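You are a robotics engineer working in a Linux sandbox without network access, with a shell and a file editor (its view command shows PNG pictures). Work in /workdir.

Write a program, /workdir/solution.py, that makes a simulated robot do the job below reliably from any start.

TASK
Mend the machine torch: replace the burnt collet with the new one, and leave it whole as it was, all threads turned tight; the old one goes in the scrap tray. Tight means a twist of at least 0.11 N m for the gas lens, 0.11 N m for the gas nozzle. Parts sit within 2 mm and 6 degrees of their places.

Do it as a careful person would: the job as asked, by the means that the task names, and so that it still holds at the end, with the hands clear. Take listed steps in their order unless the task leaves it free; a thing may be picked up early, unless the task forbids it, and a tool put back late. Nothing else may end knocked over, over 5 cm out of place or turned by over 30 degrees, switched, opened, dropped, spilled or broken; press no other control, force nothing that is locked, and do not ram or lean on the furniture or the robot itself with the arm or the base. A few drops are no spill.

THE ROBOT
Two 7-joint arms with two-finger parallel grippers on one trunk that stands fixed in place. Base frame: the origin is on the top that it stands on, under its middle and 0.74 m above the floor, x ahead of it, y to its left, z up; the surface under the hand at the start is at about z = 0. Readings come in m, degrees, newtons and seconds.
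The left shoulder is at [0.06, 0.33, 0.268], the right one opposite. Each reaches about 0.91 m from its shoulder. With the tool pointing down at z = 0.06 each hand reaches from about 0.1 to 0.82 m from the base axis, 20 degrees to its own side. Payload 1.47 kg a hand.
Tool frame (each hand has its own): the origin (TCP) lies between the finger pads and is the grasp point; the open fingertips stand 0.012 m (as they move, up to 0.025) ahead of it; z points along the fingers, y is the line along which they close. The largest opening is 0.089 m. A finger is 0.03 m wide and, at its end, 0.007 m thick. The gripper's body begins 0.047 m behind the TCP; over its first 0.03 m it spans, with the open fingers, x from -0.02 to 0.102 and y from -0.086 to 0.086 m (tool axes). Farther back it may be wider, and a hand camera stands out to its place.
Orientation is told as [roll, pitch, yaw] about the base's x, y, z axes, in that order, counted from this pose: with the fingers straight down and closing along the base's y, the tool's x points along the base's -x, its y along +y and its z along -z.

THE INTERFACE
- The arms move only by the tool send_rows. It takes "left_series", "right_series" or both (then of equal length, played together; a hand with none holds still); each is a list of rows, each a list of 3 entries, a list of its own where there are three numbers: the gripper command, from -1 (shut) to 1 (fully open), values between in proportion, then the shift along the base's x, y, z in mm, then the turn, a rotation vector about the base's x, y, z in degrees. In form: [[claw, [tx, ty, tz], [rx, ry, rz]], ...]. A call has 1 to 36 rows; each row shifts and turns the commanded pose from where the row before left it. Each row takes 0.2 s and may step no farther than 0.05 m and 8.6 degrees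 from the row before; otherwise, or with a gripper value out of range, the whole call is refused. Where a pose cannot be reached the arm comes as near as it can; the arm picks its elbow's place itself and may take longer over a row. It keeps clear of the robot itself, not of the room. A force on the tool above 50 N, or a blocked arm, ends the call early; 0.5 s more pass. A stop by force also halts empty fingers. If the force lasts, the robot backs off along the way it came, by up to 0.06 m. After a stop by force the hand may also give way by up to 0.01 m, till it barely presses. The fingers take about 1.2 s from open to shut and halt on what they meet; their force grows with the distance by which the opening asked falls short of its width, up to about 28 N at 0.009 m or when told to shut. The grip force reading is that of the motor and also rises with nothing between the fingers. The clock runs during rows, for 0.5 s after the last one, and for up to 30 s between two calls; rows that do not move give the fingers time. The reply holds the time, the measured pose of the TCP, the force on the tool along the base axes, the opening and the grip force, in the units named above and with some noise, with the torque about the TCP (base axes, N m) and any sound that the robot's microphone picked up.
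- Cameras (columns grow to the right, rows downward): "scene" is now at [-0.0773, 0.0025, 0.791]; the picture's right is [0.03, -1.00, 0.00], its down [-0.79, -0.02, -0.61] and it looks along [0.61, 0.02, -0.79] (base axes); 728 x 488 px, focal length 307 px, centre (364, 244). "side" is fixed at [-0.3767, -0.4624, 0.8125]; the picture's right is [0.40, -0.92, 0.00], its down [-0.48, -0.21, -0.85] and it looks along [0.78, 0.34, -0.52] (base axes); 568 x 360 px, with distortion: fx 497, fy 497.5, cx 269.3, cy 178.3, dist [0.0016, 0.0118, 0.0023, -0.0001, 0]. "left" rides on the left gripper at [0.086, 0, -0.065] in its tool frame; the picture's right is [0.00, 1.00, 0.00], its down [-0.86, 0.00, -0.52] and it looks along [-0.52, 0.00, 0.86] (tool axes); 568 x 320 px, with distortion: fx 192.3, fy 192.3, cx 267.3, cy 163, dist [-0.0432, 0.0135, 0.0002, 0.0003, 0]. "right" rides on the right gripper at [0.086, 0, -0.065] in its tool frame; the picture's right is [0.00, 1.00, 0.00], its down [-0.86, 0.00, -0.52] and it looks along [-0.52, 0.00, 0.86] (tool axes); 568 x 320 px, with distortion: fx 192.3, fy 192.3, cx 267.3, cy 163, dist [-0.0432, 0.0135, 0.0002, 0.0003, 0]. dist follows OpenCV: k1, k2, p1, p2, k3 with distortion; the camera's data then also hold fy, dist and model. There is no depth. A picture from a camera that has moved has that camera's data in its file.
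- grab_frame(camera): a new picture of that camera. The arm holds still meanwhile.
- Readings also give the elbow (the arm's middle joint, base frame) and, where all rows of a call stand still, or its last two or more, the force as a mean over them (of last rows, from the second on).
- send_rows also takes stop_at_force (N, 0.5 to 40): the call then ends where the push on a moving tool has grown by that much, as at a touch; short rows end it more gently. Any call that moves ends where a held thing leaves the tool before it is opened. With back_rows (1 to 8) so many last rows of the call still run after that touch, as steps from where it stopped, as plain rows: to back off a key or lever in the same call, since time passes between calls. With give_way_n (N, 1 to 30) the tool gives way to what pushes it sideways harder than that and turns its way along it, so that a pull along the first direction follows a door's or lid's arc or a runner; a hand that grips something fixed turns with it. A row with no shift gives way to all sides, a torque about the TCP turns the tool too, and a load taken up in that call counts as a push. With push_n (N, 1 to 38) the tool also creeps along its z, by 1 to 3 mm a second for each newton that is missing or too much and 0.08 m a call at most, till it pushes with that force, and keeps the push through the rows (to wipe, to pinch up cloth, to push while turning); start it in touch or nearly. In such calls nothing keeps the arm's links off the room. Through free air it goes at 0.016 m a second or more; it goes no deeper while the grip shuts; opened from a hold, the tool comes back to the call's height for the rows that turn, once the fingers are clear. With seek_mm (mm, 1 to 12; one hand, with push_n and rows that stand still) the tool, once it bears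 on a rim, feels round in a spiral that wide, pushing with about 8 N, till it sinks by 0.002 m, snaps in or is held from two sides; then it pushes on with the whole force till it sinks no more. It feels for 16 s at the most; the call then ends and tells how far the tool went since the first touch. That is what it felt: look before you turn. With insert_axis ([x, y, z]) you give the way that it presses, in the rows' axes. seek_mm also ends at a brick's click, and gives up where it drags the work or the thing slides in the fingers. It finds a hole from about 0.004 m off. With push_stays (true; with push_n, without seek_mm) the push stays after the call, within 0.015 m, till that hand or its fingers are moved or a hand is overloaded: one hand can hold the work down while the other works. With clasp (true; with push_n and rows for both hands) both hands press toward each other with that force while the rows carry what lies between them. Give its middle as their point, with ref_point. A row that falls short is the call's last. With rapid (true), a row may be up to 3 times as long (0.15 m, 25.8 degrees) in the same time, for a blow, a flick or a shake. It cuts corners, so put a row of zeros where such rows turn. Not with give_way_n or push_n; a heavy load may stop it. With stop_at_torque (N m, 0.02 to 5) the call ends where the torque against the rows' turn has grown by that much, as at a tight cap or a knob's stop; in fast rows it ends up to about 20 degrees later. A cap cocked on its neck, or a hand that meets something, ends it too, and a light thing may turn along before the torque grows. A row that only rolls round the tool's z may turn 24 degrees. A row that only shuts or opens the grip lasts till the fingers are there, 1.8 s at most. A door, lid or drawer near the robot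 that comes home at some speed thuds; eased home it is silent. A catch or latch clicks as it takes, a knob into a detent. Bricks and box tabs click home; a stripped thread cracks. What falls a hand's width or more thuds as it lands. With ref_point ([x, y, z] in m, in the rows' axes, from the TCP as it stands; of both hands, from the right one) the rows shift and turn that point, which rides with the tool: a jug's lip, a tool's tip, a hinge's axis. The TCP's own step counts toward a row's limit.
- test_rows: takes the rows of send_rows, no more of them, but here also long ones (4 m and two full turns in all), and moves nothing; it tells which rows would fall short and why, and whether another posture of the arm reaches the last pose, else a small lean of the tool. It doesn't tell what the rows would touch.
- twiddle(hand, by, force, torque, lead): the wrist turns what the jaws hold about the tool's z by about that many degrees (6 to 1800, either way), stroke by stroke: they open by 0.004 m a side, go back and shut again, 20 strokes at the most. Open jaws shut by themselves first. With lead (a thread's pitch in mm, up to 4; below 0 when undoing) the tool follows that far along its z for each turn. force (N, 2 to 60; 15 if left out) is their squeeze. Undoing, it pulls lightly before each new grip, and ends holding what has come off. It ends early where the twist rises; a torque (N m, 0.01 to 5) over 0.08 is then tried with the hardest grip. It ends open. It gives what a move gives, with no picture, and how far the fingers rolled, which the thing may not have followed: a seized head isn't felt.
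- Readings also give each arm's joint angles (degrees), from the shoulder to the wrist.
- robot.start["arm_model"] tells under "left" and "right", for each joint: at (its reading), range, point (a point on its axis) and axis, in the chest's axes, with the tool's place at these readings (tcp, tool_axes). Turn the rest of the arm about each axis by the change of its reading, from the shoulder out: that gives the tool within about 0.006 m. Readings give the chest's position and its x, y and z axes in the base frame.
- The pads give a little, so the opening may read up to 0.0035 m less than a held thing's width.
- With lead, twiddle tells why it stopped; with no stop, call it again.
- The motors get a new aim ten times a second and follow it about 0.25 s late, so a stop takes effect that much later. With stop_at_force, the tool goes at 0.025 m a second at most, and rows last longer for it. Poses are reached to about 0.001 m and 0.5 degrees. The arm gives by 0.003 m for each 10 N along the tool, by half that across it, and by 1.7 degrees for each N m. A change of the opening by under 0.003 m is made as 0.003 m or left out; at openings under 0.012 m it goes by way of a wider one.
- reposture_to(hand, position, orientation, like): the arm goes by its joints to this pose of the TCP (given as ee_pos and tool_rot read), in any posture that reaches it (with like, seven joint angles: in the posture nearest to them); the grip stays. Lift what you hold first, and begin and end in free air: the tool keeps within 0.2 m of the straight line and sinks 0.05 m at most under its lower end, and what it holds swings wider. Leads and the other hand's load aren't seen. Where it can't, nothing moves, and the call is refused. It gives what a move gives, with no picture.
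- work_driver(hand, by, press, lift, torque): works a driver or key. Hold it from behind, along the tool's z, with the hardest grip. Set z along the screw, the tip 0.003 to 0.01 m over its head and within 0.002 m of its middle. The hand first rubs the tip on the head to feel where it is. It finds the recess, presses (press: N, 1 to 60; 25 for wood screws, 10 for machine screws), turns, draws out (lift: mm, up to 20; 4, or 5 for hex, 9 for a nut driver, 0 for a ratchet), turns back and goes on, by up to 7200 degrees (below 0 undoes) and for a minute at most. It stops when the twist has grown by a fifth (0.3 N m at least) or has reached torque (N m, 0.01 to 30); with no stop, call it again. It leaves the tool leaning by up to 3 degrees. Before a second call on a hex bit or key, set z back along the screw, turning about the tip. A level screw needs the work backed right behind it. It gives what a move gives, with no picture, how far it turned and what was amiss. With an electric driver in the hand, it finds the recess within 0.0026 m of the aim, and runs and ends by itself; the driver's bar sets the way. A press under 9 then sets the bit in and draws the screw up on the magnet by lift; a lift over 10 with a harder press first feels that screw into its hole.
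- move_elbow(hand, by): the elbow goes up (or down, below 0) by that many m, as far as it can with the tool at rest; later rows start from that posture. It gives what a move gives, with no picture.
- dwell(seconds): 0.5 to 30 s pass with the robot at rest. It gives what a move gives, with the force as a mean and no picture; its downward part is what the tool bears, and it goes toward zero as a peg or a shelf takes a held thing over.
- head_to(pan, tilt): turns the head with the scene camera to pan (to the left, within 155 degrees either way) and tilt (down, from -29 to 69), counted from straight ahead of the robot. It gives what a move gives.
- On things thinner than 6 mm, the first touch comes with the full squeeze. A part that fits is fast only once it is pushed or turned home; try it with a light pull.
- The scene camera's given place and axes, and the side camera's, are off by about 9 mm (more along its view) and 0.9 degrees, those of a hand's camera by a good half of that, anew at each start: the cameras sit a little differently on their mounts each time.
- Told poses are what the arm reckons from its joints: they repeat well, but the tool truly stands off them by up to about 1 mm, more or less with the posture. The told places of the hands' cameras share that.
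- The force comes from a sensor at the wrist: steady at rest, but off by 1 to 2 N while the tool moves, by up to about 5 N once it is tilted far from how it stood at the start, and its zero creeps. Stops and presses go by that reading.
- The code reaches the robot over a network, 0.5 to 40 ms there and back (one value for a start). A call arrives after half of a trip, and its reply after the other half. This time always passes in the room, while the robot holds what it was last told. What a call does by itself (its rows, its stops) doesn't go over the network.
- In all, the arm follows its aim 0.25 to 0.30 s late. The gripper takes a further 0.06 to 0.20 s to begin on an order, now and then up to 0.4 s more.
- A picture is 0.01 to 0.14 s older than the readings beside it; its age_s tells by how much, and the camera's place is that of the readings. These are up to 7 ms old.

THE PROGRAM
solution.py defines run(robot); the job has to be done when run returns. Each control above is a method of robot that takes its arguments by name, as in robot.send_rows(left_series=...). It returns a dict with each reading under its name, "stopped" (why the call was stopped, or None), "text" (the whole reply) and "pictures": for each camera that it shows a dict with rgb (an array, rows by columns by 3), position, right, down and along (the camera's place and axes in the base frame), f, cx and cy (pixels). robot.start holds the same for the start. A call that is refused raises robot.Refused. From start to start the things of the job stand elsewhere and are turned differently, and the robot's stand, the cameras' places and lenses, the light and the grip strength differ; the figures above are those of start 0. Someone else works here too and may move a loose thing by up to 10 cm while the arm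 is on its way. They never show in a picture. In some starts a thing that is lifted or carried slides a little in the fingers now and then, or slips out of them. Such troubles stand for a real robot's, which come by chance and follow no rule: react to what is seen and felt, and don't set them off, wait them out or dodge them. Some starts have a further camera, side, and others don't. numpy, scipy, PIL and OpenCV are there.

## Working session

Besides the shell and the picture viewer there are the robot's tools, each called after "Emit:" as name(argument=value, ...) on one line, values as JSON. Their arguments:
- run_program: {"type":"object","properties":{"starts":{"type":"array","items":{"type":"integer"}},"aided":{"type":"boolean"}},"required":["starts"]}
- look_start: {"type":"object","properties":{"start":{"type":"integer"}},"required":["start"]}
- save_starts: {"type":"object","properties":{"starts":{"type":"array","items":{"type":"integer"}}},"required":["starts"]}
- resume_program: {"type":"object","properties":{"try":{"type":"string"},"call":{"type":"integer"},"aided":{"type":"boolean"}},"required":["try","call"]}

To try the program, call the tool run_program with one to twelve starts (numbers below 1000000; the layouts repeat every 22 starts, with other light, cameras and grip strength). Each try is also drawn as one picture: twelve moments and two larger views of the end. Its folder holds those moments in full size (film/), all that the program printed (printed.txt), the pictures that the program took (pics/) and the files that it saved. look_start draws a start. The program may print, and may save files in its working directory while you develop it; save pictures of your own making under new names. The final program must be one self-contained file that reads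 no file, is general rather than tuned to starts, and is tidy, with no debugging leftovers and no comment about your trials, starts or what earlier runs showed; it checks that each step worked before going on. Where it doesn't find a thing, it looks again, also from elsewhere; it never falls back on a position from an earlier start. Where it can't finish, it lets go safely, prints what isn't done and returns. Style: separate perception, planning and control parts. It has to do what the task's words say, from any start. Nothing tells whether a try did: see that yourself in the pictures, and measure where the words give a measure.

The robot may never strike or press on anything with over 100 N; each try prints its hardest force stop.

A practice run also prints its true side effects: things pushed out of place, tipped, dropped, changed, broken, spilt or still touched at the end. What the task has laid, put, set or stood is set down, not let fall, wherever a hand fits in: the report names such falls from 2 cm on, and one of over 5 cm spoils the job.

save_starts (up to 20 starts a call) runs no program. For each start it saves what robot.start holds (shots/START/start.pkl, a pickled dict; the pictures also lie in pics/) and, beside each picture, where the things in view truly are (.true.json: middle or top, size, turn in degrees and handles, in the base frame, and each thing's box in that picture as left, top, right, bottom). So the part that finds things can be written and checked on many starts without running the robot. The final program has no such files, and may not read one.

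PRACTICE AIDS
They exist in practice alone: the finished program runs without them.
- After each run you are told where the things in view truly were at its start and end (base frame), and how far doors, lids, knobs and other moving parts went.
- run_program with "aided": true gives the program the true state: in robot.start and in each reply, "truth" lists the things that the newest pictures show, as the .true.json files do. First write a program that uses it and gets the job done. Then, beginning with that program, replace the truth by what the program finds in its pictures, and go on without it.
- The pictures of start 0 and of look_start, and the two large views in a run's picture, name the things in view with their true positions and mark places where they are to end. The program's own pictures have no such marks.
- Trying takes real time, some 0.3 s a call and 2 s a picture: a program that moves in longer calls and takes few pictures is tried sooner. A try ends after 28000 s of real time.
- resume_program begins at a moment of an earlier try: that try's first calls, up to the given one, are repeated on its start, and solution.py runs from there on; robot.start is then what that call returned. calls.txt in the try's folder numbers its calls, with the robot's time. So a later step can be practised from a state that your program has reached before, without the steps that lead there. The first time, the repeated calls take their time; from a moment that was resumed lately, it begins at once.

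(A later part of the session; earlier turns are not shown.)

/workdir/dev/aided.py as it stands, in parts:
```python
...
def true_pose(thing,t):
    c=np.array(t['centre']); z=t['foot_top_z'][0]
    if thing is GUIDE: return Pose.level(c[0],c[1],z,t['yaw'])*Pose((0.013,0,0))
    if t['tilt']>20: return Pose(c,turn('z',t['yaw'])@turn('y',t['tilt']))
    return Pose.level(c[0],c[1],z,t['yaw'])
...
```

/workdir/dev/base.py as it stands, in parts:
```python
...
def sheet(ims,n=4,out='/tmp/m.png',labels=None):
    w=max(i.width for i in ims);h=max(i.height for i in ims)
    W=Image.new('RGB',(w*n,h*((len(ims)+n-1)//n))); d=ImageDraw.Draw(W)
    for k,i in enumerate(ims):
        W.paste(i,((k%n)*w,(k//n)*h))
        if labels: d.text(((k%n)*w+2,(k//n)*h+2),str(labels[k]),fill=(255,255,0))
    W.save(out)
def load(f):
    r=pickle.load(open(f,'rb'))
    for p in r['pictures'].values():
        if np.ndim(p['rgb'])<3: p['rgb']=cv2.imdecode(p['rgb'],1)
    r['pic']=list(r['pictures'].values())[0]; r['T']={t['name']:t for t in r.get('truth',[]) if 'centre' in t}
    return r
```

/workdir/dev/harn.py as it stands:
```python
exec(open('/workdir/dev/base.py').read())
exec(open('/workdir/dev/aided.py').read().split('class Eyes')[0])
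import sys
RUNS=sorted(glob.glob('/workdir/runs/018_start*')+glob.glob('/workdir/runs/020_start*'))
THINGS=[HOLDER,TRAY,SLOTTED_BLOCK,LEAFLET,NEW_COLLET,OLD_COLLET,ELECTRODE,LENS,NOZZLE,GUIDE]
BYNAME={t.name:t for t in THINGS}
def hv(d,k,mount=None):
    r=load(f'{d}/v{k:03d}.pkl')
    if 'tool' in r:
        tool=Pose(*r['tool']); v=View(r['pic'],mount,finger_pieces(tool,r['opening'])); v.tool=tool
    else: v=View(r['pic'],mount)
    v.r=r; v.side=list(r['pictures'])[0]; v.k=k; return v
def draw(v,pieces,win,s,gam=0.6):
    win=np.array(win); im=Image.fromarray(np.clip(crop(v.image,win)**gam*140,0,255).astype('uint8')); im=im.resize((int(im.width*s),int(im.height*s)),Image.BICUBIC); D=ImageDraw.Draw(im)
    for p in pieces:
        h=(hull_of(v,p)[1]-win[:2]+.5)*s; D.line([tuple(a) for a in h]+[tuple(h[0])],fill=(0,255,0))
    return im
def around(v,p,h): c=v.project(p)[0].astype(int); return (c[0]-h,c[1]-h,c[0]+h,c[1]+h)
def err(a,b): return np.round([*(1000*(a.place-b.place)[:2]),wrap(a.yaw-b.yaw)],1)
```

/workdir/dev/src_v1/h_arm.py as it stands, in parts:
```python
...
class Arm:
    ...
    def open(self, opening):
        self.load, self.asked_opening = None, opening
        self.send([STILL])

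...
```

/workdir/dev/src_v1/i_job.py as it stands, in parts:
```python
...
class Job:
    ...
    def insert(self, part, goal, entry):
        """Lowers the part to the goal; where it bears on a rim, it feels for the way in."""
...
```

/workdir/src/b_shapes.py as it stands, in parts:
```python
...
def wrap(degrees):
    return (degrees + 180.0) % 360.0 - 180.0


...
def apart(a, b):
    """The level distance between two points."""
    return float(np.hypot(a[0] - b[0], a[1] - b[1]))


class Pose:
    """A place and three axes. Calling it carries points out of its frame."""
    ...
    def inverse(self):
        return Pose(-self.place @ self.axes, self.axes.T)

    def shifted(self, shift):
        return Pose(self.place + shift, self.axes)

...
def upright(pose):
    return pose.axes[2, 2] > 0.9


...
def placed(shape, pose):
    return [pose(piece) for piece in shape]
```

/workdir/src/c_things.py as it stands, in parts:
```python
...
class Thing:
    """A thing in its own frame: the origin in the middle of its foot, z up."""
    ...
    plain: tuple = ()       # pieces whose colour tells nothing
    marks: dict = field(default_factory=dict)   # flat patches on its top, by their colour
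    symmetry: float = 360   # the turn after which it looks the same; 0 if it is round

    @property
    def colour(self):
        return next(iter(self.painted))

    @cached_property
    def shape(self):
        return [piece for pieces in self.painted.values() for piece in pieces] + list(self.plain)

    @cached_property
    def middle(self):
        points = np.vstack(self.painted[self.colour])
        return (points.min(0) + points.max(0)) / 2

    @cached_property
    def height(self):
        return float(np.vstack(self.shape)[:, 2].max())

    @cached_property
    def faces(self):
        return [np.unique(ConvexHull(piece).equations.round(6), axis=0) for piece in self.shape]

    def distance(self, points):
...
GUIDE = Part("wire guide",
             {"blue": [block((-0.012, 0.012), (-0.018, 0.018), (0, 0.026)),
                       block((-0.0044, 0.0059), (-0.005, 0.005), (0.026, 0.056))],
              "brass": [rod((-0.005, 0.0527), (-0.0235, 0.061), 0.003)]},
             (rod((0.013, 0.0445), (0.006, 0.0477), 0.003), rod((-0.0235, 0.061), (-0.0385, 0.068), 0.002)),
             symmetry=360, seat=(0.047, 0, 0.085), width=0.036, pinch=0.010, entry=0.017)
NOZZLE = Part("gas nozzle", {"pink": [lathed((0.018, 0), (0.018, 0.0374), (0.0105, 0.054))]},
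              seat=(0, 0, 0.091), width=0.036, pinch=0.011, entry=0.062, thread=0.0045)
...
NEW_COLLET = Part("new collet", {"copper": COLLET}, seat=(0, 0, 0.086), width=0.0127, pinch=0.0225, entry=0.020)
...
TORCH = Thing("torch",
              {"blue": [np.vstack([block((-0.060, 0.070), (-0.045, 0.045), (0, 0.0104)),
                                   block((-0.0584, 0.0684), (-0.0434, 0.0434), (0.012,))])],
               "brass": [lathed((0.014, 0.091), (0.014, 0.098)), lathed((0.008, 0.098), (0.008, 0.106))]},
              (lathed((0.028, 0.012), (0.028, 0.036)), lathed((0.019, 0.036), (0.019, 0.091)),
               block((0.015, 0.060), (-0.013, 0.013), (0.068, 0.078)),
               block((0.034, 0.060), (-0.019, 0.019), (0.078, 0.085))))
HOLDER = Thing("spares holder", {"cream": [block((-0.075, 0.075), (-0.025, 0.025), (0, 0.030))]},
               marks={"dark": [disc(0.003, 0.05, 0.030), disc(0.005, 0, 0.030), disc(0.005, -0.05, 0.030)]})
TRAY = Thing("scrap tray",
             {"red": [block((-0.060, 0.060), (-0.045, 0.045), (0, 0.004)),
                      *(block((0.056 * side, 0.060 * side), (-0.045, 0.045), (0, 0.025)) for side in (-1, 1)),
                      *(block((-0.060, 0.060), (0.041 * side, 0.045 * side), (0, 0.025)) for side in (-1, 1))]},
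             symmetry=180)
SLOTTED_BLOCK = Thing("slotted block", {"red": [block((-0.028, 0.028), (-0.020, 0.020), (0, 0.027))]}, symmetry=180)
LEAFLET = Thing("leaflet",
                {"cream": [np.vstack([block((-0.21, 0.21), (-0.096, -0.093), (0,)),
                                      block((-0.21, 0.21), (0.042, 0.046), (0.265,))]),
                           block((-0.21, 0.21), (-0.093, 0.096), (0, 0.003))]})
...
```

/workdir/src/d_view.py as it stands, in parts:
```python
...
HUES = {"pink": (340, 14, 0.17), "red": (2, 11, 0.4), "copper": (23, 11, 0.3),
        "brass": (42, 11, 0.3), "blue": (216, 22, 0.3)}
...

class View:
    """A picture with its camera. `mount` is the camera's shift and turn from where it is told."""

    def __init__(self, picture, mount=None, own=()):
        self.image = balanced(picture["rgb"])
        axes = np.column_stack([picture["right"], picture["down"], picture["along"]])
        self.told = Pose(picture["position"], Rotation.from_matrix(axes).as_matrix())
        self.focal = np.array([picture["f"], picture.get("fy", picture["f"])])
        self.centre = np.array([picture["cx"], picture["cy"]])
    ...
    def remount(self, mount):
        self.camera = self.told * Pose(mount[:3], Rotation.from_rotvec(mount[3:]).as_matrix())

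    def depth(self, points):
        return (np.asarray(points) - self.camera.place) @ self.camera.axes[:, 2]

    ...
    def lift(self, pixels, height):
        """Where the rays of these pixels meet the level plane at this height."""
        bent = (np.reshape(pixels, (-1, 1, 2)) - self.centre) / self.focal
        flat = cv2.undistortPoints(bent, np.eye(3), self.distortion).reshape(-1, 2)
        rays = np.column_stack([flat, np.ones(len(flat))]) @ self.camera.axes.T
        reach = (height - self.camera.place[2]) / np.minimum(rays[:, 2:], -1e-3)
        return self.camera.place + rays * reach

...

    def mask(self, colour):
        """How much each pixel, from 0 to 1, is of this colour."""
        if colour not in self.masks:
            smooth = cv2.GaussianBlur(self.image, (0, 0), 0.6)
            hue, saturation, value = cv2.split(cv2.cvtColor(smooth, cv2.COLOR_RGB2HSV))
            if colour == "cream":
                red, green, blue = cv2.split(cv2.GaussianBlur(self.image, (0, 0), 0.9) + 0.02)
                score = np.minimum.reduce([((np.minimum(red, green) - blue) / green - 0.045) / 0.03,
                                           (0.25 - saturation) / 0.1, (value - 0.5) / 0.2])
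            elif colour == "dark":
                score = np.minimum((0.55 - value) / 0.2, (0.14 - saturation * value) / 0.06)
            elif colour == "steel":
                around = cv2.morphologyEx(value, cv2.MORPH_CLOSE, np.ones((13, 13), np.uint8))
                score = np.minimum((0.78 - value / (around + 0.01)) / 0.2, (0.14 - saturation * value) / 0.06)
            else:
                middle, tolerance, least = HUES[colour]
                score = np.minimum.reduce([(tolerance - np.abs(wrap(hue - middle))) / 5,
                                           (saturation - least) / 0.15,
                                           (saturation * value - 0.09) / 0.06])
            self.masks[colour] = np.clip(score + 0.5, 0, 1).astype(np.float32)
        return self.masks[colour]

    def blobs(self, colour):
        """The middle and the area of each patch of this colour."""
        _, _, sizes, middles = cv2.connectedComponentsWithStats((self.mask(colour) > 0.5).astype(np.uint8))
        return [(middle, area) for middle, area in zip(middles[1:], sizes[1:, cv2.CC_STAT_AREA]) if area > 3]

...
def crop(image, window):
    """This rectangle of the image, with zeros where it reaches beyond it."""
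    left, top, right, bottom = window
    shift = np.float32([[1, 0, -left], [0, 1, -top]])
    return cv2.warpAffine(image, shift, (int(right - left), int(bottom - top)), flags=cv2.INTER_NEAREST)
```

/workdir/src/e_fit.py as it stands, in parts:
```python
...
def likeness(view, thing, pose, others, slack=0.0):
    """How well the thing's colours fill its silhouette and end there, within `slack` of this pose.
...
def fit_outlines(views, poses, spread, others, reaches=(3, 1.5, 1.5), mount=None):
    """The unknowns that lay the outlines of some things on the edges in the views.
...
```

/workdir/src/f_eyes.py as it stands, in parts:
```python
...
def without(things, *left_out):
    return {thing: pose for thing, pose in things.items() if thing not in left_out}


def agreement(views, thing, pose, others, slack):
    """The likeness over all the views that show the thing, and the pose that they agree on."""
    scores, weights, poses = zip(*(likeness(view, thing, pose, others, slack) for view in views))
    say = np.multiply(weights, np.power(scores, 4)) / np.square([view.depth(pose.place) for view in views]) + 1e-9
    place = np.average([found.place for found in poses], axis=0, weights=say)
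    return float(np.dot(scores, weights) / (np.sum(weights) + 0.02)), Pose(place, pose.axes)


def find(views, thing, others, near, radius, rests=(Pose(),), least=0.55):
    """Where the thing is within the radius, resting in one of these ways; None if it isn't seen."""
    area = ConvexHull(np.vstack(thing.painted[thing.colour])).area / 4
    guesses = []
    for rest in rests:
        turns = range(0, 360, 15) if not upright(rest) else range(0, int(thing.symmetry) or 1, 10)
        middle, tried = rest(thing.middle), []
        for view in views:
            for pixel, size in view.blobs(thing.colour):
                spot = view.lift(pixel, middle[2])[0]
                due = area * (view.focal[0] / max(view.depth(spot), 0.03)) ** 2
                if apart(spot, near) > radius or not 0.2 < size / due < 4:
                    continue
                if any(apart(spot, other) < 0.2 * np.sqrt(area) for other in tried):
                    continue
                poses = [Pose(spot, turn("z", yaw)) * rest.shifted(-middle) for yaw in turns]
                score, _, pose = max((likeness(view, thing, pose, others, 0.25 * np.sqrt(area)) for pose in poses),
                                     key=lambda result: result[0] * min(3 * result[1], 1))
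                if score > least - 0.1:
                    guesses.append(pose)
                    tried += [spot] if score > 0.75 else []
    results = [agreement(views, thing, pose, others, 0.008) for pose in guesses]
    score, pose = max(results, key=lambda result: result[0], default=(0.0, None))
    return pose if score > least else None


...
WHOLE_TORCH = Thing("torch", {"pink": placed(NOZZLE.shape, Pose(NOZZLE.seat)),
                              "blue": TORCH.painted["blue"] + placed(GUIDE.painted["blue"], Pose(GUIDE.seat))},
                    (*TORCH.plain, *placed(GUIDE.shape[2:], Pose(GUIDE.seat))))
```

View /tmp/m.png

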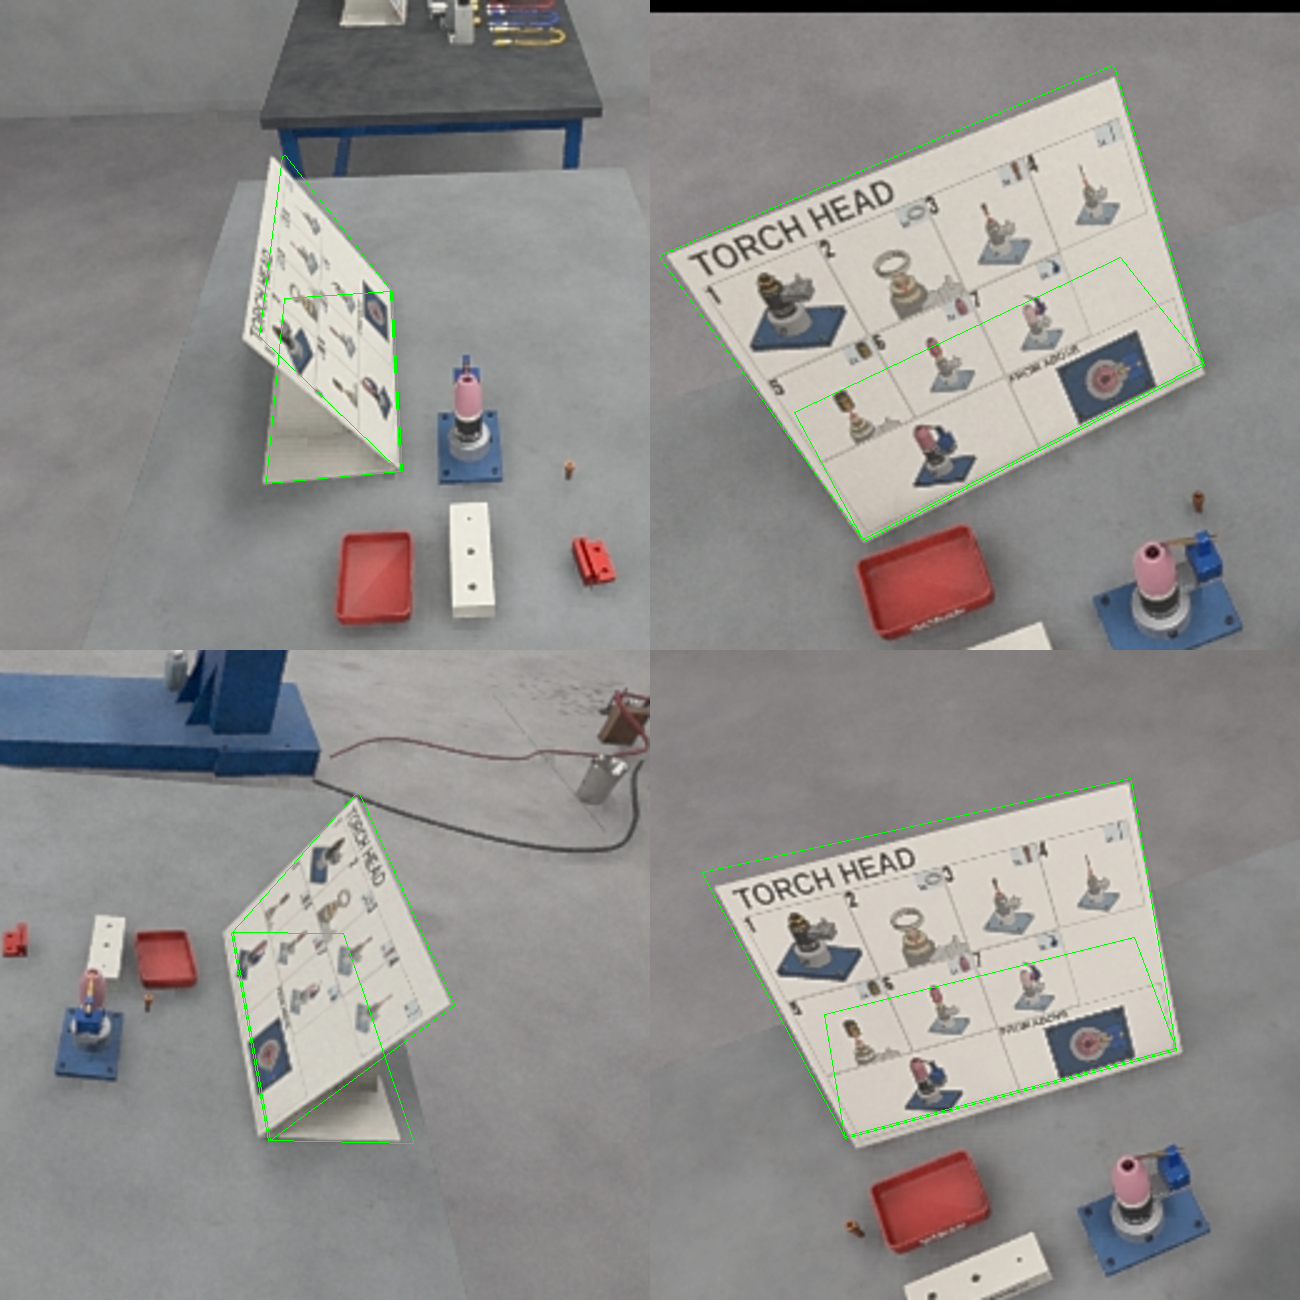

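```bash
cd /workdir; python3 - <<'E'
s=open('src/c_things.py').read()
s=s.replace('''    @cached_property
    def middle(self):
        points = np.vstack(self.painted[self.colour])
        return (points.min(0) + points.max(0)) / 2
''','''    @cached_property
    def areas(self):
        """The mean silhouette of each piece of the main colour."""
        return np.array([ConvexHull(piece).area / 4 for piece in self.painted[self.colour]])

    @cached_property
    def middle(self):
        middles = [(piece.min(0) + piece.max(0)) / 2 for piece in self.painted[self.colour]]
        return np.average(middles, axis=0, weights=self.areas)
''')
s=s.replace('''HOLDER = Thing(''','''WHOLE_TORCH = Thing("torch", {"blue": TORCH.painted["blue"] + placed(GUIDE.painted["blue"], Pose(GUIDE.seat)),
                              "pink": placed(NOZZLE.shape, Pose(NOZZLE.seat))},
                    (*TORCH.plain, *placed(GUIDE.shape[2:], Pose(GUIDE.seat))))
HOLDER = Thing(''')
s=s.replace('''LEAFLET = Thing("leaflet",
                {"cream":''','''LEAFLET = Thing("leaflet",
                {"paper":''')
open('src/c_things.py','w').write(s)

s=open('src/d_view.py').read()
old=s[s.index('    def mask(self, colour):'):s.index('    def blobs(')]
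new='''    def mask(self, colour):
        """How much each pixel, from 0 to 1, is of this colour."""
        if colour not in self.masks:
            self.masks[colour] = np.clip(colour_score(self.image, colour) + 0.5, 0, 1).astype(np.float32)
        return self.masks[colour]

'''
s=s.replace(old,new)
s=s.replace('''class View:''','''def colour_score(image, colour):
    """For each pixel of a balanced picture, a number that is over 0 where it has this colour."""
    hue, saturation, value = cv2.split(cv2.cvtColor(cv2.GaussianBlur(image, (0, 0), 0.6), cv2.COLOR_RGB2HSV))
    chroma = saturation * value
    if colour == "cream":
        red, green, blue = cv2.split(cv2.GaussianBlur(image, (0, 0), 0.9) + 0.02)
        return np.minimum.reduce([((np.minimum(red, green) - blue) / green - 0.045) / 0.03,
                                  (0.25 - saturation) / 0.1, (value - 0.5) / 0.2])
    if colour == "paper":  # cream, with whatever is printed on it
        score = colour_score(image, "cream")
        sheets = cv2.morphologyEx((score > 0).astype(np.uint8), cv2.MORPH_OPEN, np.ones((2, 2), np.uint8))
        borders, _ = cv2.findContours(sheets, cv2.RETR_EXTERNAL, cv2.CHAIN_APPROX_SIMPLE)
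        return np.maximum(score, cv2.erode(cv2.drawContours(sheets, borders, -1, 1, cv2.FILLED), None) - 0.5)
    if colour == "dark":
        return np.minimum((0.55 - value) / 0.2, (0.14 - chroma) / 0.06)
    if colour == "steel":  # thin, and darker than what is round it
        around = cv2.morphologyEx(value, cv2.MORPH_CLOSE, np.ones((13, 13), np.uint8))
        return np.minimum((0.78 - value / (around + 0.01)) / 0.2, (0.14 - chroma) / 0.06)
    middle, tolerance, least = HUES[colour]
    return np.minimum.reduce([(tolerance - np.abs(wrap(hue - middle))) / 5,
                              (saturation - least) / 0.15, (chroma - 0.09) / 0.06])


class View:''')
open('src/d_view.py','w').write(s)

s=open('src/f_eyes.py').read()
s=s[:s.index('def find(')]
s+='''def standing(thing, height=0.0):
    """The ways in which a thing may stand upright at this height."""
    return [Pose.level(0, 0, height, yaw) for yaw in range(0, int(thing.symmetry) or 1, 10)]


def find(views, thing, others, near, radius, rests=None, plausible=None, least=0.55):
    """Where the thing is within the radius, resting in one of these ways; None if it isn't seen."""
    rests, size = rests or standing(thing), np.sqrt(thing.areas.sum())
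    height = np.mean([rest(thing.middle)[2] for rest in rests])
    guesses, settled = [], []
    for view in views:
        for pixel, area in view.blobs(thing.colour):
            spot = view.lift(pixel, height)[0]
            due = (size * view.focal[0] / max(view.depth(spot), 0.03)) ** 2
            if apart(spot, near) > radius or not 0.2 < area / due < 4:
                continue
            if any(apart(spot, other) < 0.3 * size for other in settled):
                continue
            for slack in (0.3 * size, 0.1 * size):
                poses = filter(plausible, (rest.shifted((spot - rest(thing.middle)) * (1, 1, 0)) for rest in rests))
                score, _, pose = max((likeness(view, thing, pose, others, slack) for pose in poses),
                                     key=lambda result: result[0] * min(3 * result[1], 1))
                spot = pose(thing.middle)
                if score < least - 0.15:
                    break
            else:
                guesses.append(pose)
                settled += [spot] if score > 0.75 else []
    results = [agreement(views, thing, pose, others, 0.008) for pose in guesses]
    score, pose = max(results, key=lambda result: result[0], default=(0.0, None))
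    return pose if score > least else None


@dataclass
class Guess:
    """A pose, and how far it may be off: three shifts and three turns along the axes of `frame`."""
    pose: Pose
    frame: Pose
    spread: tuple

    @classmethod
    def level(cls, thing, pose, shift=0.005, spin=5.0):
        turns = thing.symmetry or not upright(pose)
        return cls(pose, Pose(pose.place), (shift, shift, 0, 0, 0, spin if turns else 0))

    def changed(self, change):
        nudge = Pose(change[:3], Rotation.from_rotvec(change[3:], degrees=True).as_matrix())
        return self.frame * nudge * self.frame.inverse() * self.pose


def measure(views, guesses, others, reaches=(3, 1.5, 1.5)):
    """The poses of some things (thing: guess) fitted to their outlines; also the share of those found."""
    spreads = np.array([guess.spread for guess in guesses.values()], float)

    def poses(unknowns):
        changes = np.zeros_like(spreads)
        changes[spreads > 0] = unknowns
        return {thing: guess.changed(change) for (thing, guess), change in zip(guesses.items(), changes)}

    unknowns, share = fit_outlines(views, poses, spreads[spreads > 0], others, reaches)
    return poses(unknowns), share


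def calibrate(views, torch, fitted, others):
    """A hand camera's mount and the torch's pose, from views all round it; also the share of the outlines found."""
    guess = Guess.level(TORCH, torch, 0.01, 4.0)

    def poses(unknowns):
        pose = guess.changed(np.insert(unknowns[6:], 2, [0, 0, 0]))
        return {TORCH: pose, **{part: pose * Pose(part.seat) for part in fitted}}

    spread = [0.006] * 3 + [0.012] * 3 + [0.01, 0.01, 4.0]
    unknowns, share = fit_outlines(views, poses, spread, others, (7, 5, 3, 1.5, 1.5), lambda unknowns: unknowns[:6])
    return unknowns[:6], poses(unknowns)[TORCH], share


def sighting_mount(view, seen, true):
    """The camera's turn that makes a point which it puts at `seen` lie in the direction of `true`."""
    a, b = view.told.inverse()([seen, true])
    return np.concatenate([np.zeros(3), np.cross(a, b) / np.linalg.norm(a) / np.linalg.norm(b)])
'''
open('src/f_eyes.py','w').write(s)
E
cat > /tmp/t2.py <<'E'
exec(open('/workdir/dev/harn.py').read())
out={}
for d in RUNS[int(sys.argv[1])::2]:
    T={}
    for k in range(1,8): T.update(load(f'{d}/v{k:03d}.pkl')['T'])
    v=hv(d,2); t=time.time()
    tt=Pose.level(*T['gas nozzle']['centre'][:2],0,T['wire guide']['yaw'])
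    leaf=find([v],LEAFLET,{},(0,0),1.1)
    W={LEAFLET:leaf} if leaf else {}
    torch=find([v],WHOLE_TORCH,W,(0,0),1.0,least=0.5)
    if not torch: print(d,'no torch'); continue
    sc=likeness(v,WHOLE_TORCH,torch,W)[0]
    leaf=find([v],LEAFLET,{WHOLE_TORCH:torch},(0,0),1.1,plausible=lambda p:p.inverse()(torch.place)[1]<0)
    W={LEAFLET:leaf} if leaf else {}
    t1=time.time()-t
    views=[hv(d,k) for k in range(3,8)]
    t2=find(views,WHOLE_TORCH,W,torch.place,0.08,least=0.5)
    mount,t3,share=calibrate(views,t2,(NOZZLE,GUIDE),W)
    t4=time.time()-t
    smount=sighting_mount(v,torch(WHOLE_TORCH.middle),t3(WHOLE_TORCH.middle)); v.remount(smount)
    print(d[-3:],views[0].side,'scene',err(torch,tt),round(sc,2),'hand',err(t2,tt),'cal',err(t3,tt),round(share,2),np.round(mount*1000,1),'t',round(t1,1),round(t4,1))
    W={WHOLE_TORCH:t3}; line=''
    for th in (LEAFLET,HOLDER,TRAY,SLOTTED_BLOCK,NEW_COLLET):
        t=time.time()
        vs=[v] if th is LEAFLET else [v]+views
        f=find(vs,th,W,t3.place,0.6,plausible=(lambda p:p.inverse()(t3.place)[1]<0) if th is LEAFLET else None)
        if f:
            tp=true_pose(th,T[th.name]); e0=err(f,tp)
            m,sh=measure(vs,{th:Guess.level(th,f,0.01)},W,(5,3,1.5)); W[th]=m[th]
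            line+=f"\n      {th.name:14s} {e0} {agreement(vs,th,W[th],without(W,th),0.004)[0]:.2f} -> {err(W[th],tp)} {sh:.2f} t{time.time()-t:.1f}"
        else: line+=f"\n      {th.name} NOT FOUND"
    print(line[1:])
    pickle.dump(dict(mount=mount,smount=smount,side=views[0].side,torch=(t3.place,t3.axes),W={th.name:(p.place,p.axes) for th,p in W.items()}),open(d+'/cal.pkl','wb'))
E
export OMP_NUM_THREADS=1 OPENBLAS_NUM_THREADS=1; python3 /tmp/t2.py 0 > /tmp/o0 2>&1 & python3 /tmp/t2.py 1 > /tmp/o1 2>&1; wait; cat /tmp/o0 /tmp/o1
```

```text
223 right scene [  15.   15. -180.] 0.79 hand [2.2 0.2 0. ] cal [ 0.4  0.7 -0.5] 0.8 [-2.3  1.   0.  -9.6 -5.3 -0.4] t 0.9 4.8
      leaflet        [15.5 15.6 -4. ] 0.83 -> [22.8 10.4  0.3] 0.58 t0.2
      spares holder  [-0.1  3.3  0. ] 0.72 -> [-0.   2.4 -0.5] 0.69 t2.3
      scrap tray     [6.  2.9 0. ] 0.89 -> [ 0.8  2.1 -0.6] 0.63 t0.7
      slotted block  [ 0.3  5.7 11. ] 0.72 -> [-0.9  3.4  0.3] 0.49 t0.5
      new collet     [ 1.3  1.  17. ] 0.76 -> [ 1.8  0.6 17. ] 0.85 t0.2
226 right scene [   0.6   -5.3 -180. ] 0.8 hand [-0.6  0.3  0. ] cal [-0.4 -0.6  0.1] 0.76 [ 1.2  2.1 -4.  -1.9  3.2  1.5] t 1.0 4.9
      leaflet        [16.8 17.4  5. ] 0.87 -> [25.3  6.9  0.6] 0.53 t0.3
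      spares holder  [   3.6   -0.9 -180. ] 0.76 -> [  -0.6   -0.8 -180. ] 0.66 t1.7
      scrap tray     [  6.3  -1.  178. ] 0.89 -> [  -0.9   -0.8 -179.6] 0.53 t0.6
      slotted block  [ 1.1  2.3 11. ] 0.72 -> [-0.4 -0.2  0.4] 0.51 t0.5
      new collet     [  -1.1    0.6 -155. ] 0.62 -> [   0.1   -0.7 -155. ] 0.76 t0.2
231 right scene [   9.8  -11.5 -180. ] 0.8 hand [ 1.5 -1.7  0. ] cal [ 0.6 -1.   0.2] 0.79 [-4.1  0.1  4.7  4.5 10.3 -9.9] t 1.0 4.0
      leaflet        [19.6 15.6  3. ] 0.88 -> [22.6  8.9 -1.1] 0.57 t0.3
      spares holder  [ 1.1 -1.1  0. ] 0.77 -> [ 0.6 -1.5  0.2] 0.79 t3.0
      scrap tray     [6.6 0.6 0. ] 0.88 -> [-0.2 -2.1  0.3] 0.62 t0.6
      slotted block  [ 2.6  0.3 -9. ] 0.72 -> [ 1.  -0.5  0.4] 0.48 t0.4
      new collet     [ 1.3 -0.8 57. ] 0.77 -> [ 0.9 -0.8 57. ] 0.76 t0.2
234 right scene [-4.5  2.9  0. ] 0.89 hand [-0.1  0.1  0. ] cal [-0.4 -0.1  0.1] 0.84 [-1.3  0.1  3.9  2.6  0.8 10.3] t 1.7 5.0
      leaflet        [2.7 3.7 1. ] 0.96 -> [5.4 2.1 0.2] 0.90 t0.4
      spares holder  [-0.1  1.5  0. ] 0.76 -> [-0.7  0.7  0. ] 0.74 t2.7
      scrap tray     [   0.2    2.1 -180. ] 0.90 -> [  -0.8    1.4 -179.6] 0.69 t0.6
      slotted block  [  -0.7    0.2 -179. ] 0.76 -> [  -0.8    0.4 -180. ] 0.64 t0.4
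      new collet     [  0.5  -0.8 -80. ] 0.74 -> [  0.1  -0.3 -80. ] 0.93 t0.2
236 right scene [ -21.    20.6 -180. ] 0.76 hand [0.4 1.1 0. ] cal [-1.1  1.4 -0.2] 0.79 [-2.9  3.2 -3.1 -3.2  0.3  3.8] t 1.0 4.3
      leaflet        [17.8  6.7  1. ] 0.84 -> [22.5  7.3  2.5] 0.54 t0.3
      spares holder  [-1.8  2.3  0. ] 0.71 -> [-1.6  2.  -0. ] 0.78 t2.2
      scrap tray     [ 5.8  1.1 -1. ] 0.90 -> [-2.1  2.8 -0.7] 0.66 t0.6
      slotted block  [-2.4  2.   1. ] 0.73 -> [-2.1  2.7  1.1] 0.49 t0.5
      new collet     [ -0.6   0.7 -26. ] 0.76 -> [ -0.7   1.2 -26. ] 0.77 t0.2
239 right scene [-9.  12.7  0. ] 0.88 hand [-1.7  0.5  0. ] cal [ 0.2  0.1 -0. ] 0.79 [ 5.2 -1.4 -3.2 -6.3 -6.8  4.6] t 1.8 5.2
      leaflet        [12.9 12.3 -4. ] 0.93 -> [12.4  8.3  1. ] 0.67 t0.4
      spares holder  [0.4 1.2 0. ] 0.82 -> [0.1 0.5 0. ] 0.68 t2.4
      scrap tray     [  -0.1    3.8 -180. ] 0.91 -> [  -0.5    1.6 -179.7] 0.60 t0.6
      slotted block  [  -0.1    0.3 -179. ] 0.77 -> [   0.5    0.4 -179.8] 0.50 t0.3
      new collet     [  1.2   1.7 153. ] 0.79 -> [  0.5   1.2 153. ] 0.60 t0.1
300 right scene [-5.8  5.1  0. ] 0.85 hand [-3.   5.1  0. ] cal [0.7 1.  0.2] 0.82 [  5.8  -4.   -6.9  -0.1   3.5 -11. ] t 1.4 3.3
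      leaflet        [-1.9 -5.6  1. ] 0.95 -> [ 2.7 -5.1 -1.4] 0.81 t0.3
      spares holder  [   0.9    1.3 -180. ] 0.66 -> [  -0.1    1.8 -179.7] 0.45 t2.4
      scrap tray     [   2.2    1.5 -180. ] 0.90 -> [   1.1    3.2 -179.7] 0.59 t0.8
      slotted block  [   5.5    2.  -179. ] 0.76 -> [   1.9    0.5 -180. ] 0.63 t0.4
      new collet     [  1.2   1.2 -80. ] 0.77 -> [  1.1   1.4 -80. ] 0.81 t0.2
302 right scene [  -1.   -13.4 -180. ] 0.79 hand [-1.   0.8  0. ] cal [-0.5  0.6  0.8] 0.81 [-0.5  3.2 -6.6 -0.6  7.2 -8.2] t 0.9 3.9
      leaflet        [18.4 12.8  1. ] 0.84 -> [20.5 11.4  1.3] 0.61 t0.2
      spares holder  [-0.5 -1.6  0. ] 0.68 -> [-0.2 -2.1  0.9] 0.72 t2.4
      scrap tray     [ 4.8 -1.4 -1. ] 0.89 -> [-2.  -1.6  0.4] 0.66 t0.6
      slotted block  [ 3.2 -1.7  1. ] 0.73 -> [ 2.1 -1.1  1.6] 0.55 t0.4
      new collet     [ -2.9   2.2 -26. ] 0.70 -> [ -2.9   2.  -26. ] 0.84 t0.2
304 right scene [   3.6    2.  -180. ] 0.77 hand [-1.4  0.3  0. ] cal [ 0.  -0.2 -0.3] 0.8 [ 2.4  2.  -6.1  8.6  2.1  2. ] t 0.9 4.0
      leaflet        [16.5 14.  -4. ] 0.84 -> [21.9  7.2  0.4] 0.50 t0.2
      spares holder  [   7.5    0.6 -180. ] 0.76 -> [ -0.3   0.9 179.8] 0.73 t1.1
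      scrap tray     [5.6 2.9 0. ] 0.88 -> [-0.1 -0.2 -0.1] 0.67 t0.7
      slotted block  [-0.   3.9 11. ] 0.72 -> [-1.1  1.9  0.1] 0.54 t0.5
      new collet     [ -0.7   0.2 -90. ] 0.71 -> [ -0.7   0.  -90. ] 0.71 t0.2
306 right scene [  28.5   19.  -180. ] 0.81 hand [-1.5  0.1  0. ] cal [ 0.2 -0.8 -0.3] 0.82 [ 3.1 -2.7 -1.7 -2.   1.8 -3.5] t 1.0 4.2
      leaflet        [14.3  5.4  0. ] 0.86 -> [18.5  2.7  0.5] 0.64 t0.3
      spares holder  [-0.5  0.1  0. ] 0.71 -> [ 0.2  0.3 -0.3] 0.69 t2.7
      scrap tray     [5.9 0.1 0. ] 0.88 -> [ 0.3  0.2 -0.5] 0.66 t0.6
      slotted block  [-0.7  0.4  1. ] 0.71 -> [-1.   0.9  0.3] 0.50 t0.5
      new collet     [  0.2   0.4 105. ] 0.75 -> [  0.5   0.3 105. ] 0.80 t0.2
308 right scene [  18.3    9.  -180. ] 0.79 hand [0.3 3.5 0. ] cal [ 0.2  0.  -0.1] 0.79 [ 4.4  3.3  9.5 -2.3 -6.7  6.4] t 0.9 3.9
      leaflet        [12.4  9.2 -1. ] 0.85 -> [20.9  7.3  2.3] 0.59 t0.3
      spares holder  [-0.9  0.3  0. ] 0.74 -> [-0.2  0.5 -0.1] 0.75 t2.3
      scrap tray     [5.  2.1 0. ] 0.89 -> [-0.9  0.2  0.1] 0.67 t0.6
      slotted block  [ 0.4  2.8 11. ] 0.74 -> [-1.2 -0.2  0.4] 0.53 t0.5
      new collet     [-0.6 -0.3 41. ] 0.78 -> [-0.1 -0.2 41. ] 0.79 t0.2
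310 right scene [9.8 5.3 0. ] 0.9 hand [ 0.4 -2.5  0. ] cal [-0.  -0.8  0.5] 0.85 [-4.  -4.5  5.5  0.4  1.1  1.1] t 1.4 3.8
      leaflet        [ 8.2 -4.2  4. ] 0.95 -> [10.4 -3.3  0.1] 0.82 t0.3
      spares holder  [  -1.2    0.3 -180. ] 0.76 -> [  -1.6   -0.3 -179.5] 0.65 t2.5
      scrap tray     [   0.5    2.  -180. ] 0.90 -> [  -2.     1.4 -179. ] 0.61 t0.5
      slotted block  [  -1.8    0.4 -179. ] 0.76 -> [  -1.7   -1.2 -179.3] 0.58 t0.3
      new collet     [ -1.4  -1.4 131. ] 0.80 -> [ -1.3  -1.2 131. ] 0.80 t0.2
225 right scene [  3.2 -15.4   0. ] 0.88 hand [-0.7  0.9  0. ] cal [-0.3  0.1  0.6] 0.81 [ 1.   4.3 -6.5 10.4  2.8 -5.3] t 1.4 4.6
      leaflet        [-9.4 -2.5  3. ] 0.92 -> [-6.5  3.6 -1.1] 0.73 t0.3
      spares holder  [-1.7  1.6  0. ] 0.79 -> [-2.3  0.4  0.6] 0.67 t3.4
      scrap tray     [  -0.9    1.  -180. ] 0.90 -> [  -3.     2.2 -179.2] 0.53 t0.9
      slotted block  [   3.8    0.3 -179. ] 0.77 -> [   0.4   -1.7 -179.1] 0.53 t0.4
      new collet     [ -1.8  -0.8 130. ] 0.79 -> [ -0.9  -0.8 130. ] 0.83 t0.2
229 right scene [  11.8   -6.  -175. ] 0.77 hand [-0.6  0.1  5. ] cal [ 0.2 -0.7  1. ] 0.78 [ 1.9 -3.9  5.7 -1.5  9.6 -4.6] t 1.4 4.0
      leaflet        [15.6  0.7  3. ] 0.81 -> [22.8 -2.6  2.3] 0.55 t0.3
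      spares holder  [-0.7 -3.2  5. ] 0.77 -> [-1.6 -3.8  1.2] 0.75 t2.6
      scrap tray     [   3.    -7.1 -175. ] 0.87 -> [  -3.5   -2.7 -178.8] 0.60 t0.7
      slotted block  [   1.4   -5.2 -174. ] 0.61 -> [   0.6   -4.7 -178.6] 0.47 t0.5
      new collet     [ -0.9  -1.  -32. ] 0.75 -> [ -0.8  -0.7 -32. ] 0.77 t0.2
233 right scene [  -9.8   -8.5 -180. ] 0.76 hand [ 2.3 -3.   0. ] cal [ 1.  -0.3 -0.6] 0.75 [ -2.8   2.4   5.2  -0.8 -10.3   2.2] t 0.9 5.3
      leaflet        [23.8 10.9  2. ] 0.79 -> [25.4  4.7  0.2] 0.59 t0.2
      spares holder  [1.2 2.2 0. ] 0.65 -> [ 1.6  1.7 -0.6] 0.64 t1.9
      scrap tray     [8.  3.1 0. ] 0.88 -> [ 2.4  0.7 -0.4] 0.64 t0.6
      slotted block  [ 0.7  5.1 11. ] 0.71 -> [-0.4  2.5 -0.6] 0.51 t0.5
      new collet     [ -0.2  -0.3 166. ] 0.72 -> [  0.2  -0.3 166. ] 0.67 t0.2
235 left scene [4.3 9.6 0. ] 0.7 hand [-1.5 -0.8  0. ] cal [ 1.  -1.1 -1.5] 0.86 [-1.4 -3.8  1.6  6.3 -7.6 14.2] t 0.9 4.2
      leaflet        [-0.4 -5.1 -6. ] 0.85 -> [ 0.8 -1.7  0.2] 0.53 t0.3
      spares holder  [   0.7   -6.4 -180. ] 0.65 -> [  1.2  -6.2 178.6] 0.58 t4.7
      scrap tray     [  -2.1   -4.2 -180. ] 0.87 -> [ -1.4  -6.8 179.2] 0.60 t0.6
      slotted block  [   3.3  -11.9 -169. ] 0.67 -> [  2.9 -12.4 178.8] 0.42 t0.7
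      new collet     [ -0.7  -3.5 -92. ] 0.80 -> [ -0.9  -3.2 -92. ] 0.88 t0.2
237 left scene [-6.6 -5.1 -5. ] 0.81 hand [-3.5  3.3 -5. ] cal [-1.4  2.   0.5] 0.81 [ -0.2  -2.1 -12.6  -1.1   7.8  -0.7] t 1.0 3.9
      leaflet        [-4.4  6.7 -5. ] 0.87 -> [1.2 8.8 1.1] 0.51 t0.3
      spares holder NOT FOUND
      scrap tray     [-2.3  0.7 -3. ] 0.91 -> [-3.6 -0.4  1. ] 0.66 t0.5
      slotted block  [ 0.2  1.3 -4. ] 0.74 -> [1.2 1.3 1.8] 0.58 t0.4
      new collet     [   0.6   -1.3 -124. ] 0.67 -> [   1.9    1.4 -124. ] 0.82 t0.2
240 right scene [ -12.1   -6.8 -180. ] 0.78 hand [-1.4 -1.   0. ] cal [-0.7  0.8  0.4] 0.79 [-4.9 -1.1 -6.5 -7.8 -1.1 -3.7] t 1.1 2.9
      leaflet        [30.  10.1  0. ] 0.85 -> [28.3  7.5 -0.1] 0.64 t0.3
      spares holder  [-0.9 -0.1  0. ] 0.76 -> [-0.5 -0.7  0.6] 0.75 t2.2
      scrap tray     [5.1 0.5 0. ] 0.88 -> [-2.5 -0.7  0.4] 0.61 t0.6
      slotted block  [6.8 2.  1. ] 0.74 -> [0.5 0.3 1.1] 0.51 t0.4
      new collet     [ -1.8   0.6 105. ] 0.75 -> [ -1.2   0.5 105. ] 0.65 t0.2
301 left scene [ 5.3 15.   0. ] 0.77 hand [ 1.5 -4.3  0. ] cal [ 0.4 -1.   0.2] 0.86 [-4.3  3.7 11.9  5.8  1.8  1.6] t 1.1 4.5
      leaflet        [ -0.6 -27.   -6. ] 0.84 -> [  9.4 -12.6  -0.4] 0.55 t0.2
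      spares holder  [-1. -1.  0.] 0.71 -> [ 0.7 -0.4  0.2] 0.66 t3.3
      scrap tray     [   3.7   -2.3 -180. ] 0.89 -> [   1.3   -0.8 -179.1] 0.66 t1.2
      slotted block  [  -2.1   -4.1 -179. ] 0.73 -> [  -0.4   -2.6 -179.1] 0.38 t0.7
      new collet     [  1.   -1.3 -92. ] 0.83 -> [  0.8  -0.6 -92. ] 0.90 t0.2
303 left scene [ -0.9   5.5 175. ] 0.78 hand [-1.4  2.2 -5. ] cal [-1.4  0.8 -0. ] 0.81 [ 4.3 -1.  -4.2 -3.1 -4.5 -2.8] t 1.1 3.8
      leaflet        [-1.9 27.6  5. ] 0.85 -> [ 2.3 21.3  1.7] 0.54 t0.3
      spares holder  [-0.9  2.2  5. ] 0.58 -> [-2.   0.5  0.1] 0.54 t4.3
      scrap tray     [ 0.5  3.5 -3. ] 0.91 -> [-3.6  0.9  0.3] 0.68 t0.6
      slotted block  [  1.8   3.7 -14. ] 0.72 -> [-1.5  0.8  0.4] 0.52 t0.4
      new collet     [  -0.6    0.3 -124. ] 0.67 -> [  -0.5    1.7 -124. ] 0.70 t0.2
305 right scene [-7.6 -7.2  0. ] 0.86 hand [-1.  -0.2  0. ] cal [ 0.2 -0.2  0.6] 0.84 [  0.2  -4.5   0.1 -13.4   8.3 -16.9] t 1.3 4.6
      leaflet        [-5.9  1.4  6. ] 0.90 -> [-2.   2.9  1.5] 0.74 t0.3
      spares holder  [  -1.7   -0.5 -180. ] 0.78 -> [  -1.7   -0.1 -179.4] 0.58 t2.0
      scrap tray     [  -2.9    0.3 -180. ] 0.89 -> [  -2.5    1.8 -179.3] 0.64 t0.5
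      slotted block  [  -2.    -2.5 -179. ] 0.76 -> [  -1.5   -1.3 -179.2] 0.52 t0.3
      new collet     [ -2.1   2.1 153. ] 0.76 -> [ -2.5   2.2 153. ] 0.72 t0.1
307 right scene [   5.1   20.5 -180. ] 0.74 hand [-2.1 -0.8  0. ] cal [0.1 1.6 0.1] 0.8 [ -4.2  -2.4  -2.4   1.2 -10.4   7.7] t 0.9 3.1
      leaflet        [20.5  9.8 -3. ] 0.87 -> [28.8  9.8  0.6] 0.70 t0.2
      spares holder  [0.6 1.9 0. ] 0.77 -> [0.2 1.4 0. ] 0.78 t2.2
      scrap tray     [8.8 2.9 0. ] 0.88 -> [-0.5  1.2  0. ] 0.65 t0.5
      slotted block  [ 1.   4.4 11. ] 0.71 -> [0.  2.1 0.4] 0.59 t0.5
      new collet     [-0.5  0.9 47. ] 0.74 -> [ 0.4  1.2 47. ] 0.70 t0.2
309 right scene [ -13.8   10.3 -180. ] 0.76 hand [-0.2  3.2  0. ] cal [ 0.2 -0.4 -0.1] 0.76 [  4.    5.8   0.2  -5.2   0.3 -11.3] t 1.0 3.6
      leaflet        [19.5  8.2  4. ] 0.86 -> [19.1  2.7  0.9] 0.58 t0.3
      spares holder  [-0.  0.  0.] 0.77 -> [ 0.1  0.1 -0.1] 0.79 t2.2
      scrap tray     [5.6 0.4 0. ] 0.87 -> [-0.1 -0.2  0.2] 0.63 t0.6
      slotted block  [ 0.2  2.1 11. ] 0.73 -> [-1.1 -0.5  0.2] 0.53 t0.6
      new collet     [ 0.7 -0.1 46. ] 0.77 -> [ 1.  -0.3 46. ] 0.76 t0.2
317 right scene [-16.1  -2.1  -5. ] 0.8 hand [-0.3  1.2  5. ] cal [-1.2  0.1 -0.1] 0.82 [ 1.2  0.6  7.1 -8.5  8.   2.6] t 1.1 4.5
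      leaflet        [-3.7  4.1  3. ] 0.90 -> [-0.3 -0.1  0.4] 0.69 t0.3
      spares holder  [0.7 0.1 5. ] 0.79 -> [-1.1  0.4 -0. ] 0.70 t2.1
      scrap tray     [  -0.3   -1.  -175. ] 0.88 -> [ -1.6  -0.2 179.7] 0.65 t0.6
      slotted block  [ -0.8   1.3 176. ] 0.57 -> [  -0.8    1.5 -179.6] 0.48 t0.5
      new collet     [ -0.6   0.8 -32. ] 0.76 -> [ -0.3   0.5 -32. ] 0.84 t0.2
```

```bash
cd /workdir; cat >> dev/harn.py <<'E'
def cal(d):
    c=pickle.load(open(d+'/cal.pkl','rb')); c['torch']=Pose(*c['torch']); return c
def index(d):
    out=[]
    for f in sorted(glob.glob(d+'/v*.pkl')):
        r=pickle.load(open(f,'rb')); out.append((int(f[-7:-4]),list(r['pictures'])[0],r['tag'],r.get('load')))
    return out
def truths(d,upto):
    T={}
    for k in range(1,upto+1): T.update({t['name']:t for t in pickle.load(open(f'{d}/v{k:03d}.pkl','rb')).get('truth',[]) if 'centre' in t})
    return T
E
cat > /tmp/t3.py <<'E'
exec(open('/workdir/dev/harn.py').read())
print(index('/workdir/runs/020_start304'))
ims=[]
for n,k in (('020_start304',25),('020_start304',38),('020_start303',4),('018_start237',4),('018_start237',2),('020_start303',2)):
    d='/workdir/runs/'+n; c=cal(d); v=hv(d,k,c['mount'] if k>2 else c['smount']); T=truths(d,max(k,7))
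    po=true_pose(HOLDER,T['spares holder'])
    w=around(v,po((0,0,0.03)),110 if k>7 else 55); s=440/(w[2]-w[0])
    ims.append(draw(v,placed(HOLDER.shape+HOLDER.marks['dark'],po),w,s,0.8))
    m=np.dstack([crop(v.mask('cream'),w),crop(v.mask('dark'),w),crop(v.mask('steel'),w)]); ims.append(Image.fromarray((m*255).astype('uint8')).resize((440,440)))
sheet(ims,4)
E
python3 /tmp/t3.py
```

```text
[(1, 'scene', 'survey', None), (2, 'scene', 'survey', None), (3, 'right', 'use', None), (4, 'right', 'use', None), (5, 'right', 'use', None), (6, 'right', 'use', None), (7, 'right', 'use', None), (8, 'right', 'pick', None), (9, 'right', 'pick', 'wire guide'), (10, 'right', 'put', 'wire guide'), (11, 'right', 'put', 'wire guide'), (12, 'right', 'put', None), (13, 'right', 'pick', None), (14, 'right', 'pick', 'gas nozzle'), (15, 'right', 'put', 'gas nozzle'), (16, 'right', 'put', 'gas nozzle'), (17, 'right', 'put', None), (18, 'right', 'pick', None), (19, 'right', 'pick', 'gas lens'), (20, 'right', 'put', 'gas lens'), (21, 'right', 'put', 'gas lens'), (22, 'right', 'put', None), (23, 'right', 'pick', None), (24, 'right', 'pick', 'electrode'), (25, 'right', 'put', 'electrode'), (26, 'right', 'put', 'electrode'), (27, 'right', 'put', None), (28, 'right', 'pick', None), (29, 'right', 'pick', 'burnt collet'), (30, 'right', 'put', 'burnt collet'), (31, 'right', 'put', 'burnt collet'), (32, 'right', 'put', None), (33, 'right', 'pick', None), (34, 'right', 'pick', 'new collet'), (35, 'right', 'put', 'new collet'), (36, 'right', 'put', 'new collet'), (37, 'right', 'put', None), (38, 'right', 'pick', None), (39, 'right', 'pick', 'electrode'), (40, 'right', 'put', 'electrode'), (41, 'right', 'put', 'electrode'), (42, 'right', 'put', None), (43, 'right', 'pick', None), (44, 'right', 'pick', 'gas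 lens'), (45, 'right', 'put', 'gas lens'), (46, 'right', 'screw_on', 'gas lens'), (47, 'right', 'screw_on', 'gas lens'), (48, 'right', 'put', 'gas lens'), (49, 'right', 'put', None), (50, 'right', 'pick', None), (51, 'right', 'pick', 'gas nozzle'), (52, 'right', 'put', 'gas nozzle'), (53, 'right', 'screw_on', 'gas nozzle'), (54, 'right', 'screw_on', 'gas nozzle'), (55, 'right', 'put', 'gas nozzle'), (56, 'right', 'put', None), (57, 'right', 'pick', None), (58, 'right', 'pick', 'wire guide'), (59, 'right', 'put', 'wire guide'), (60, 'right', 'put', 'wire guide'), (61, 'right', 'put', None)]
```

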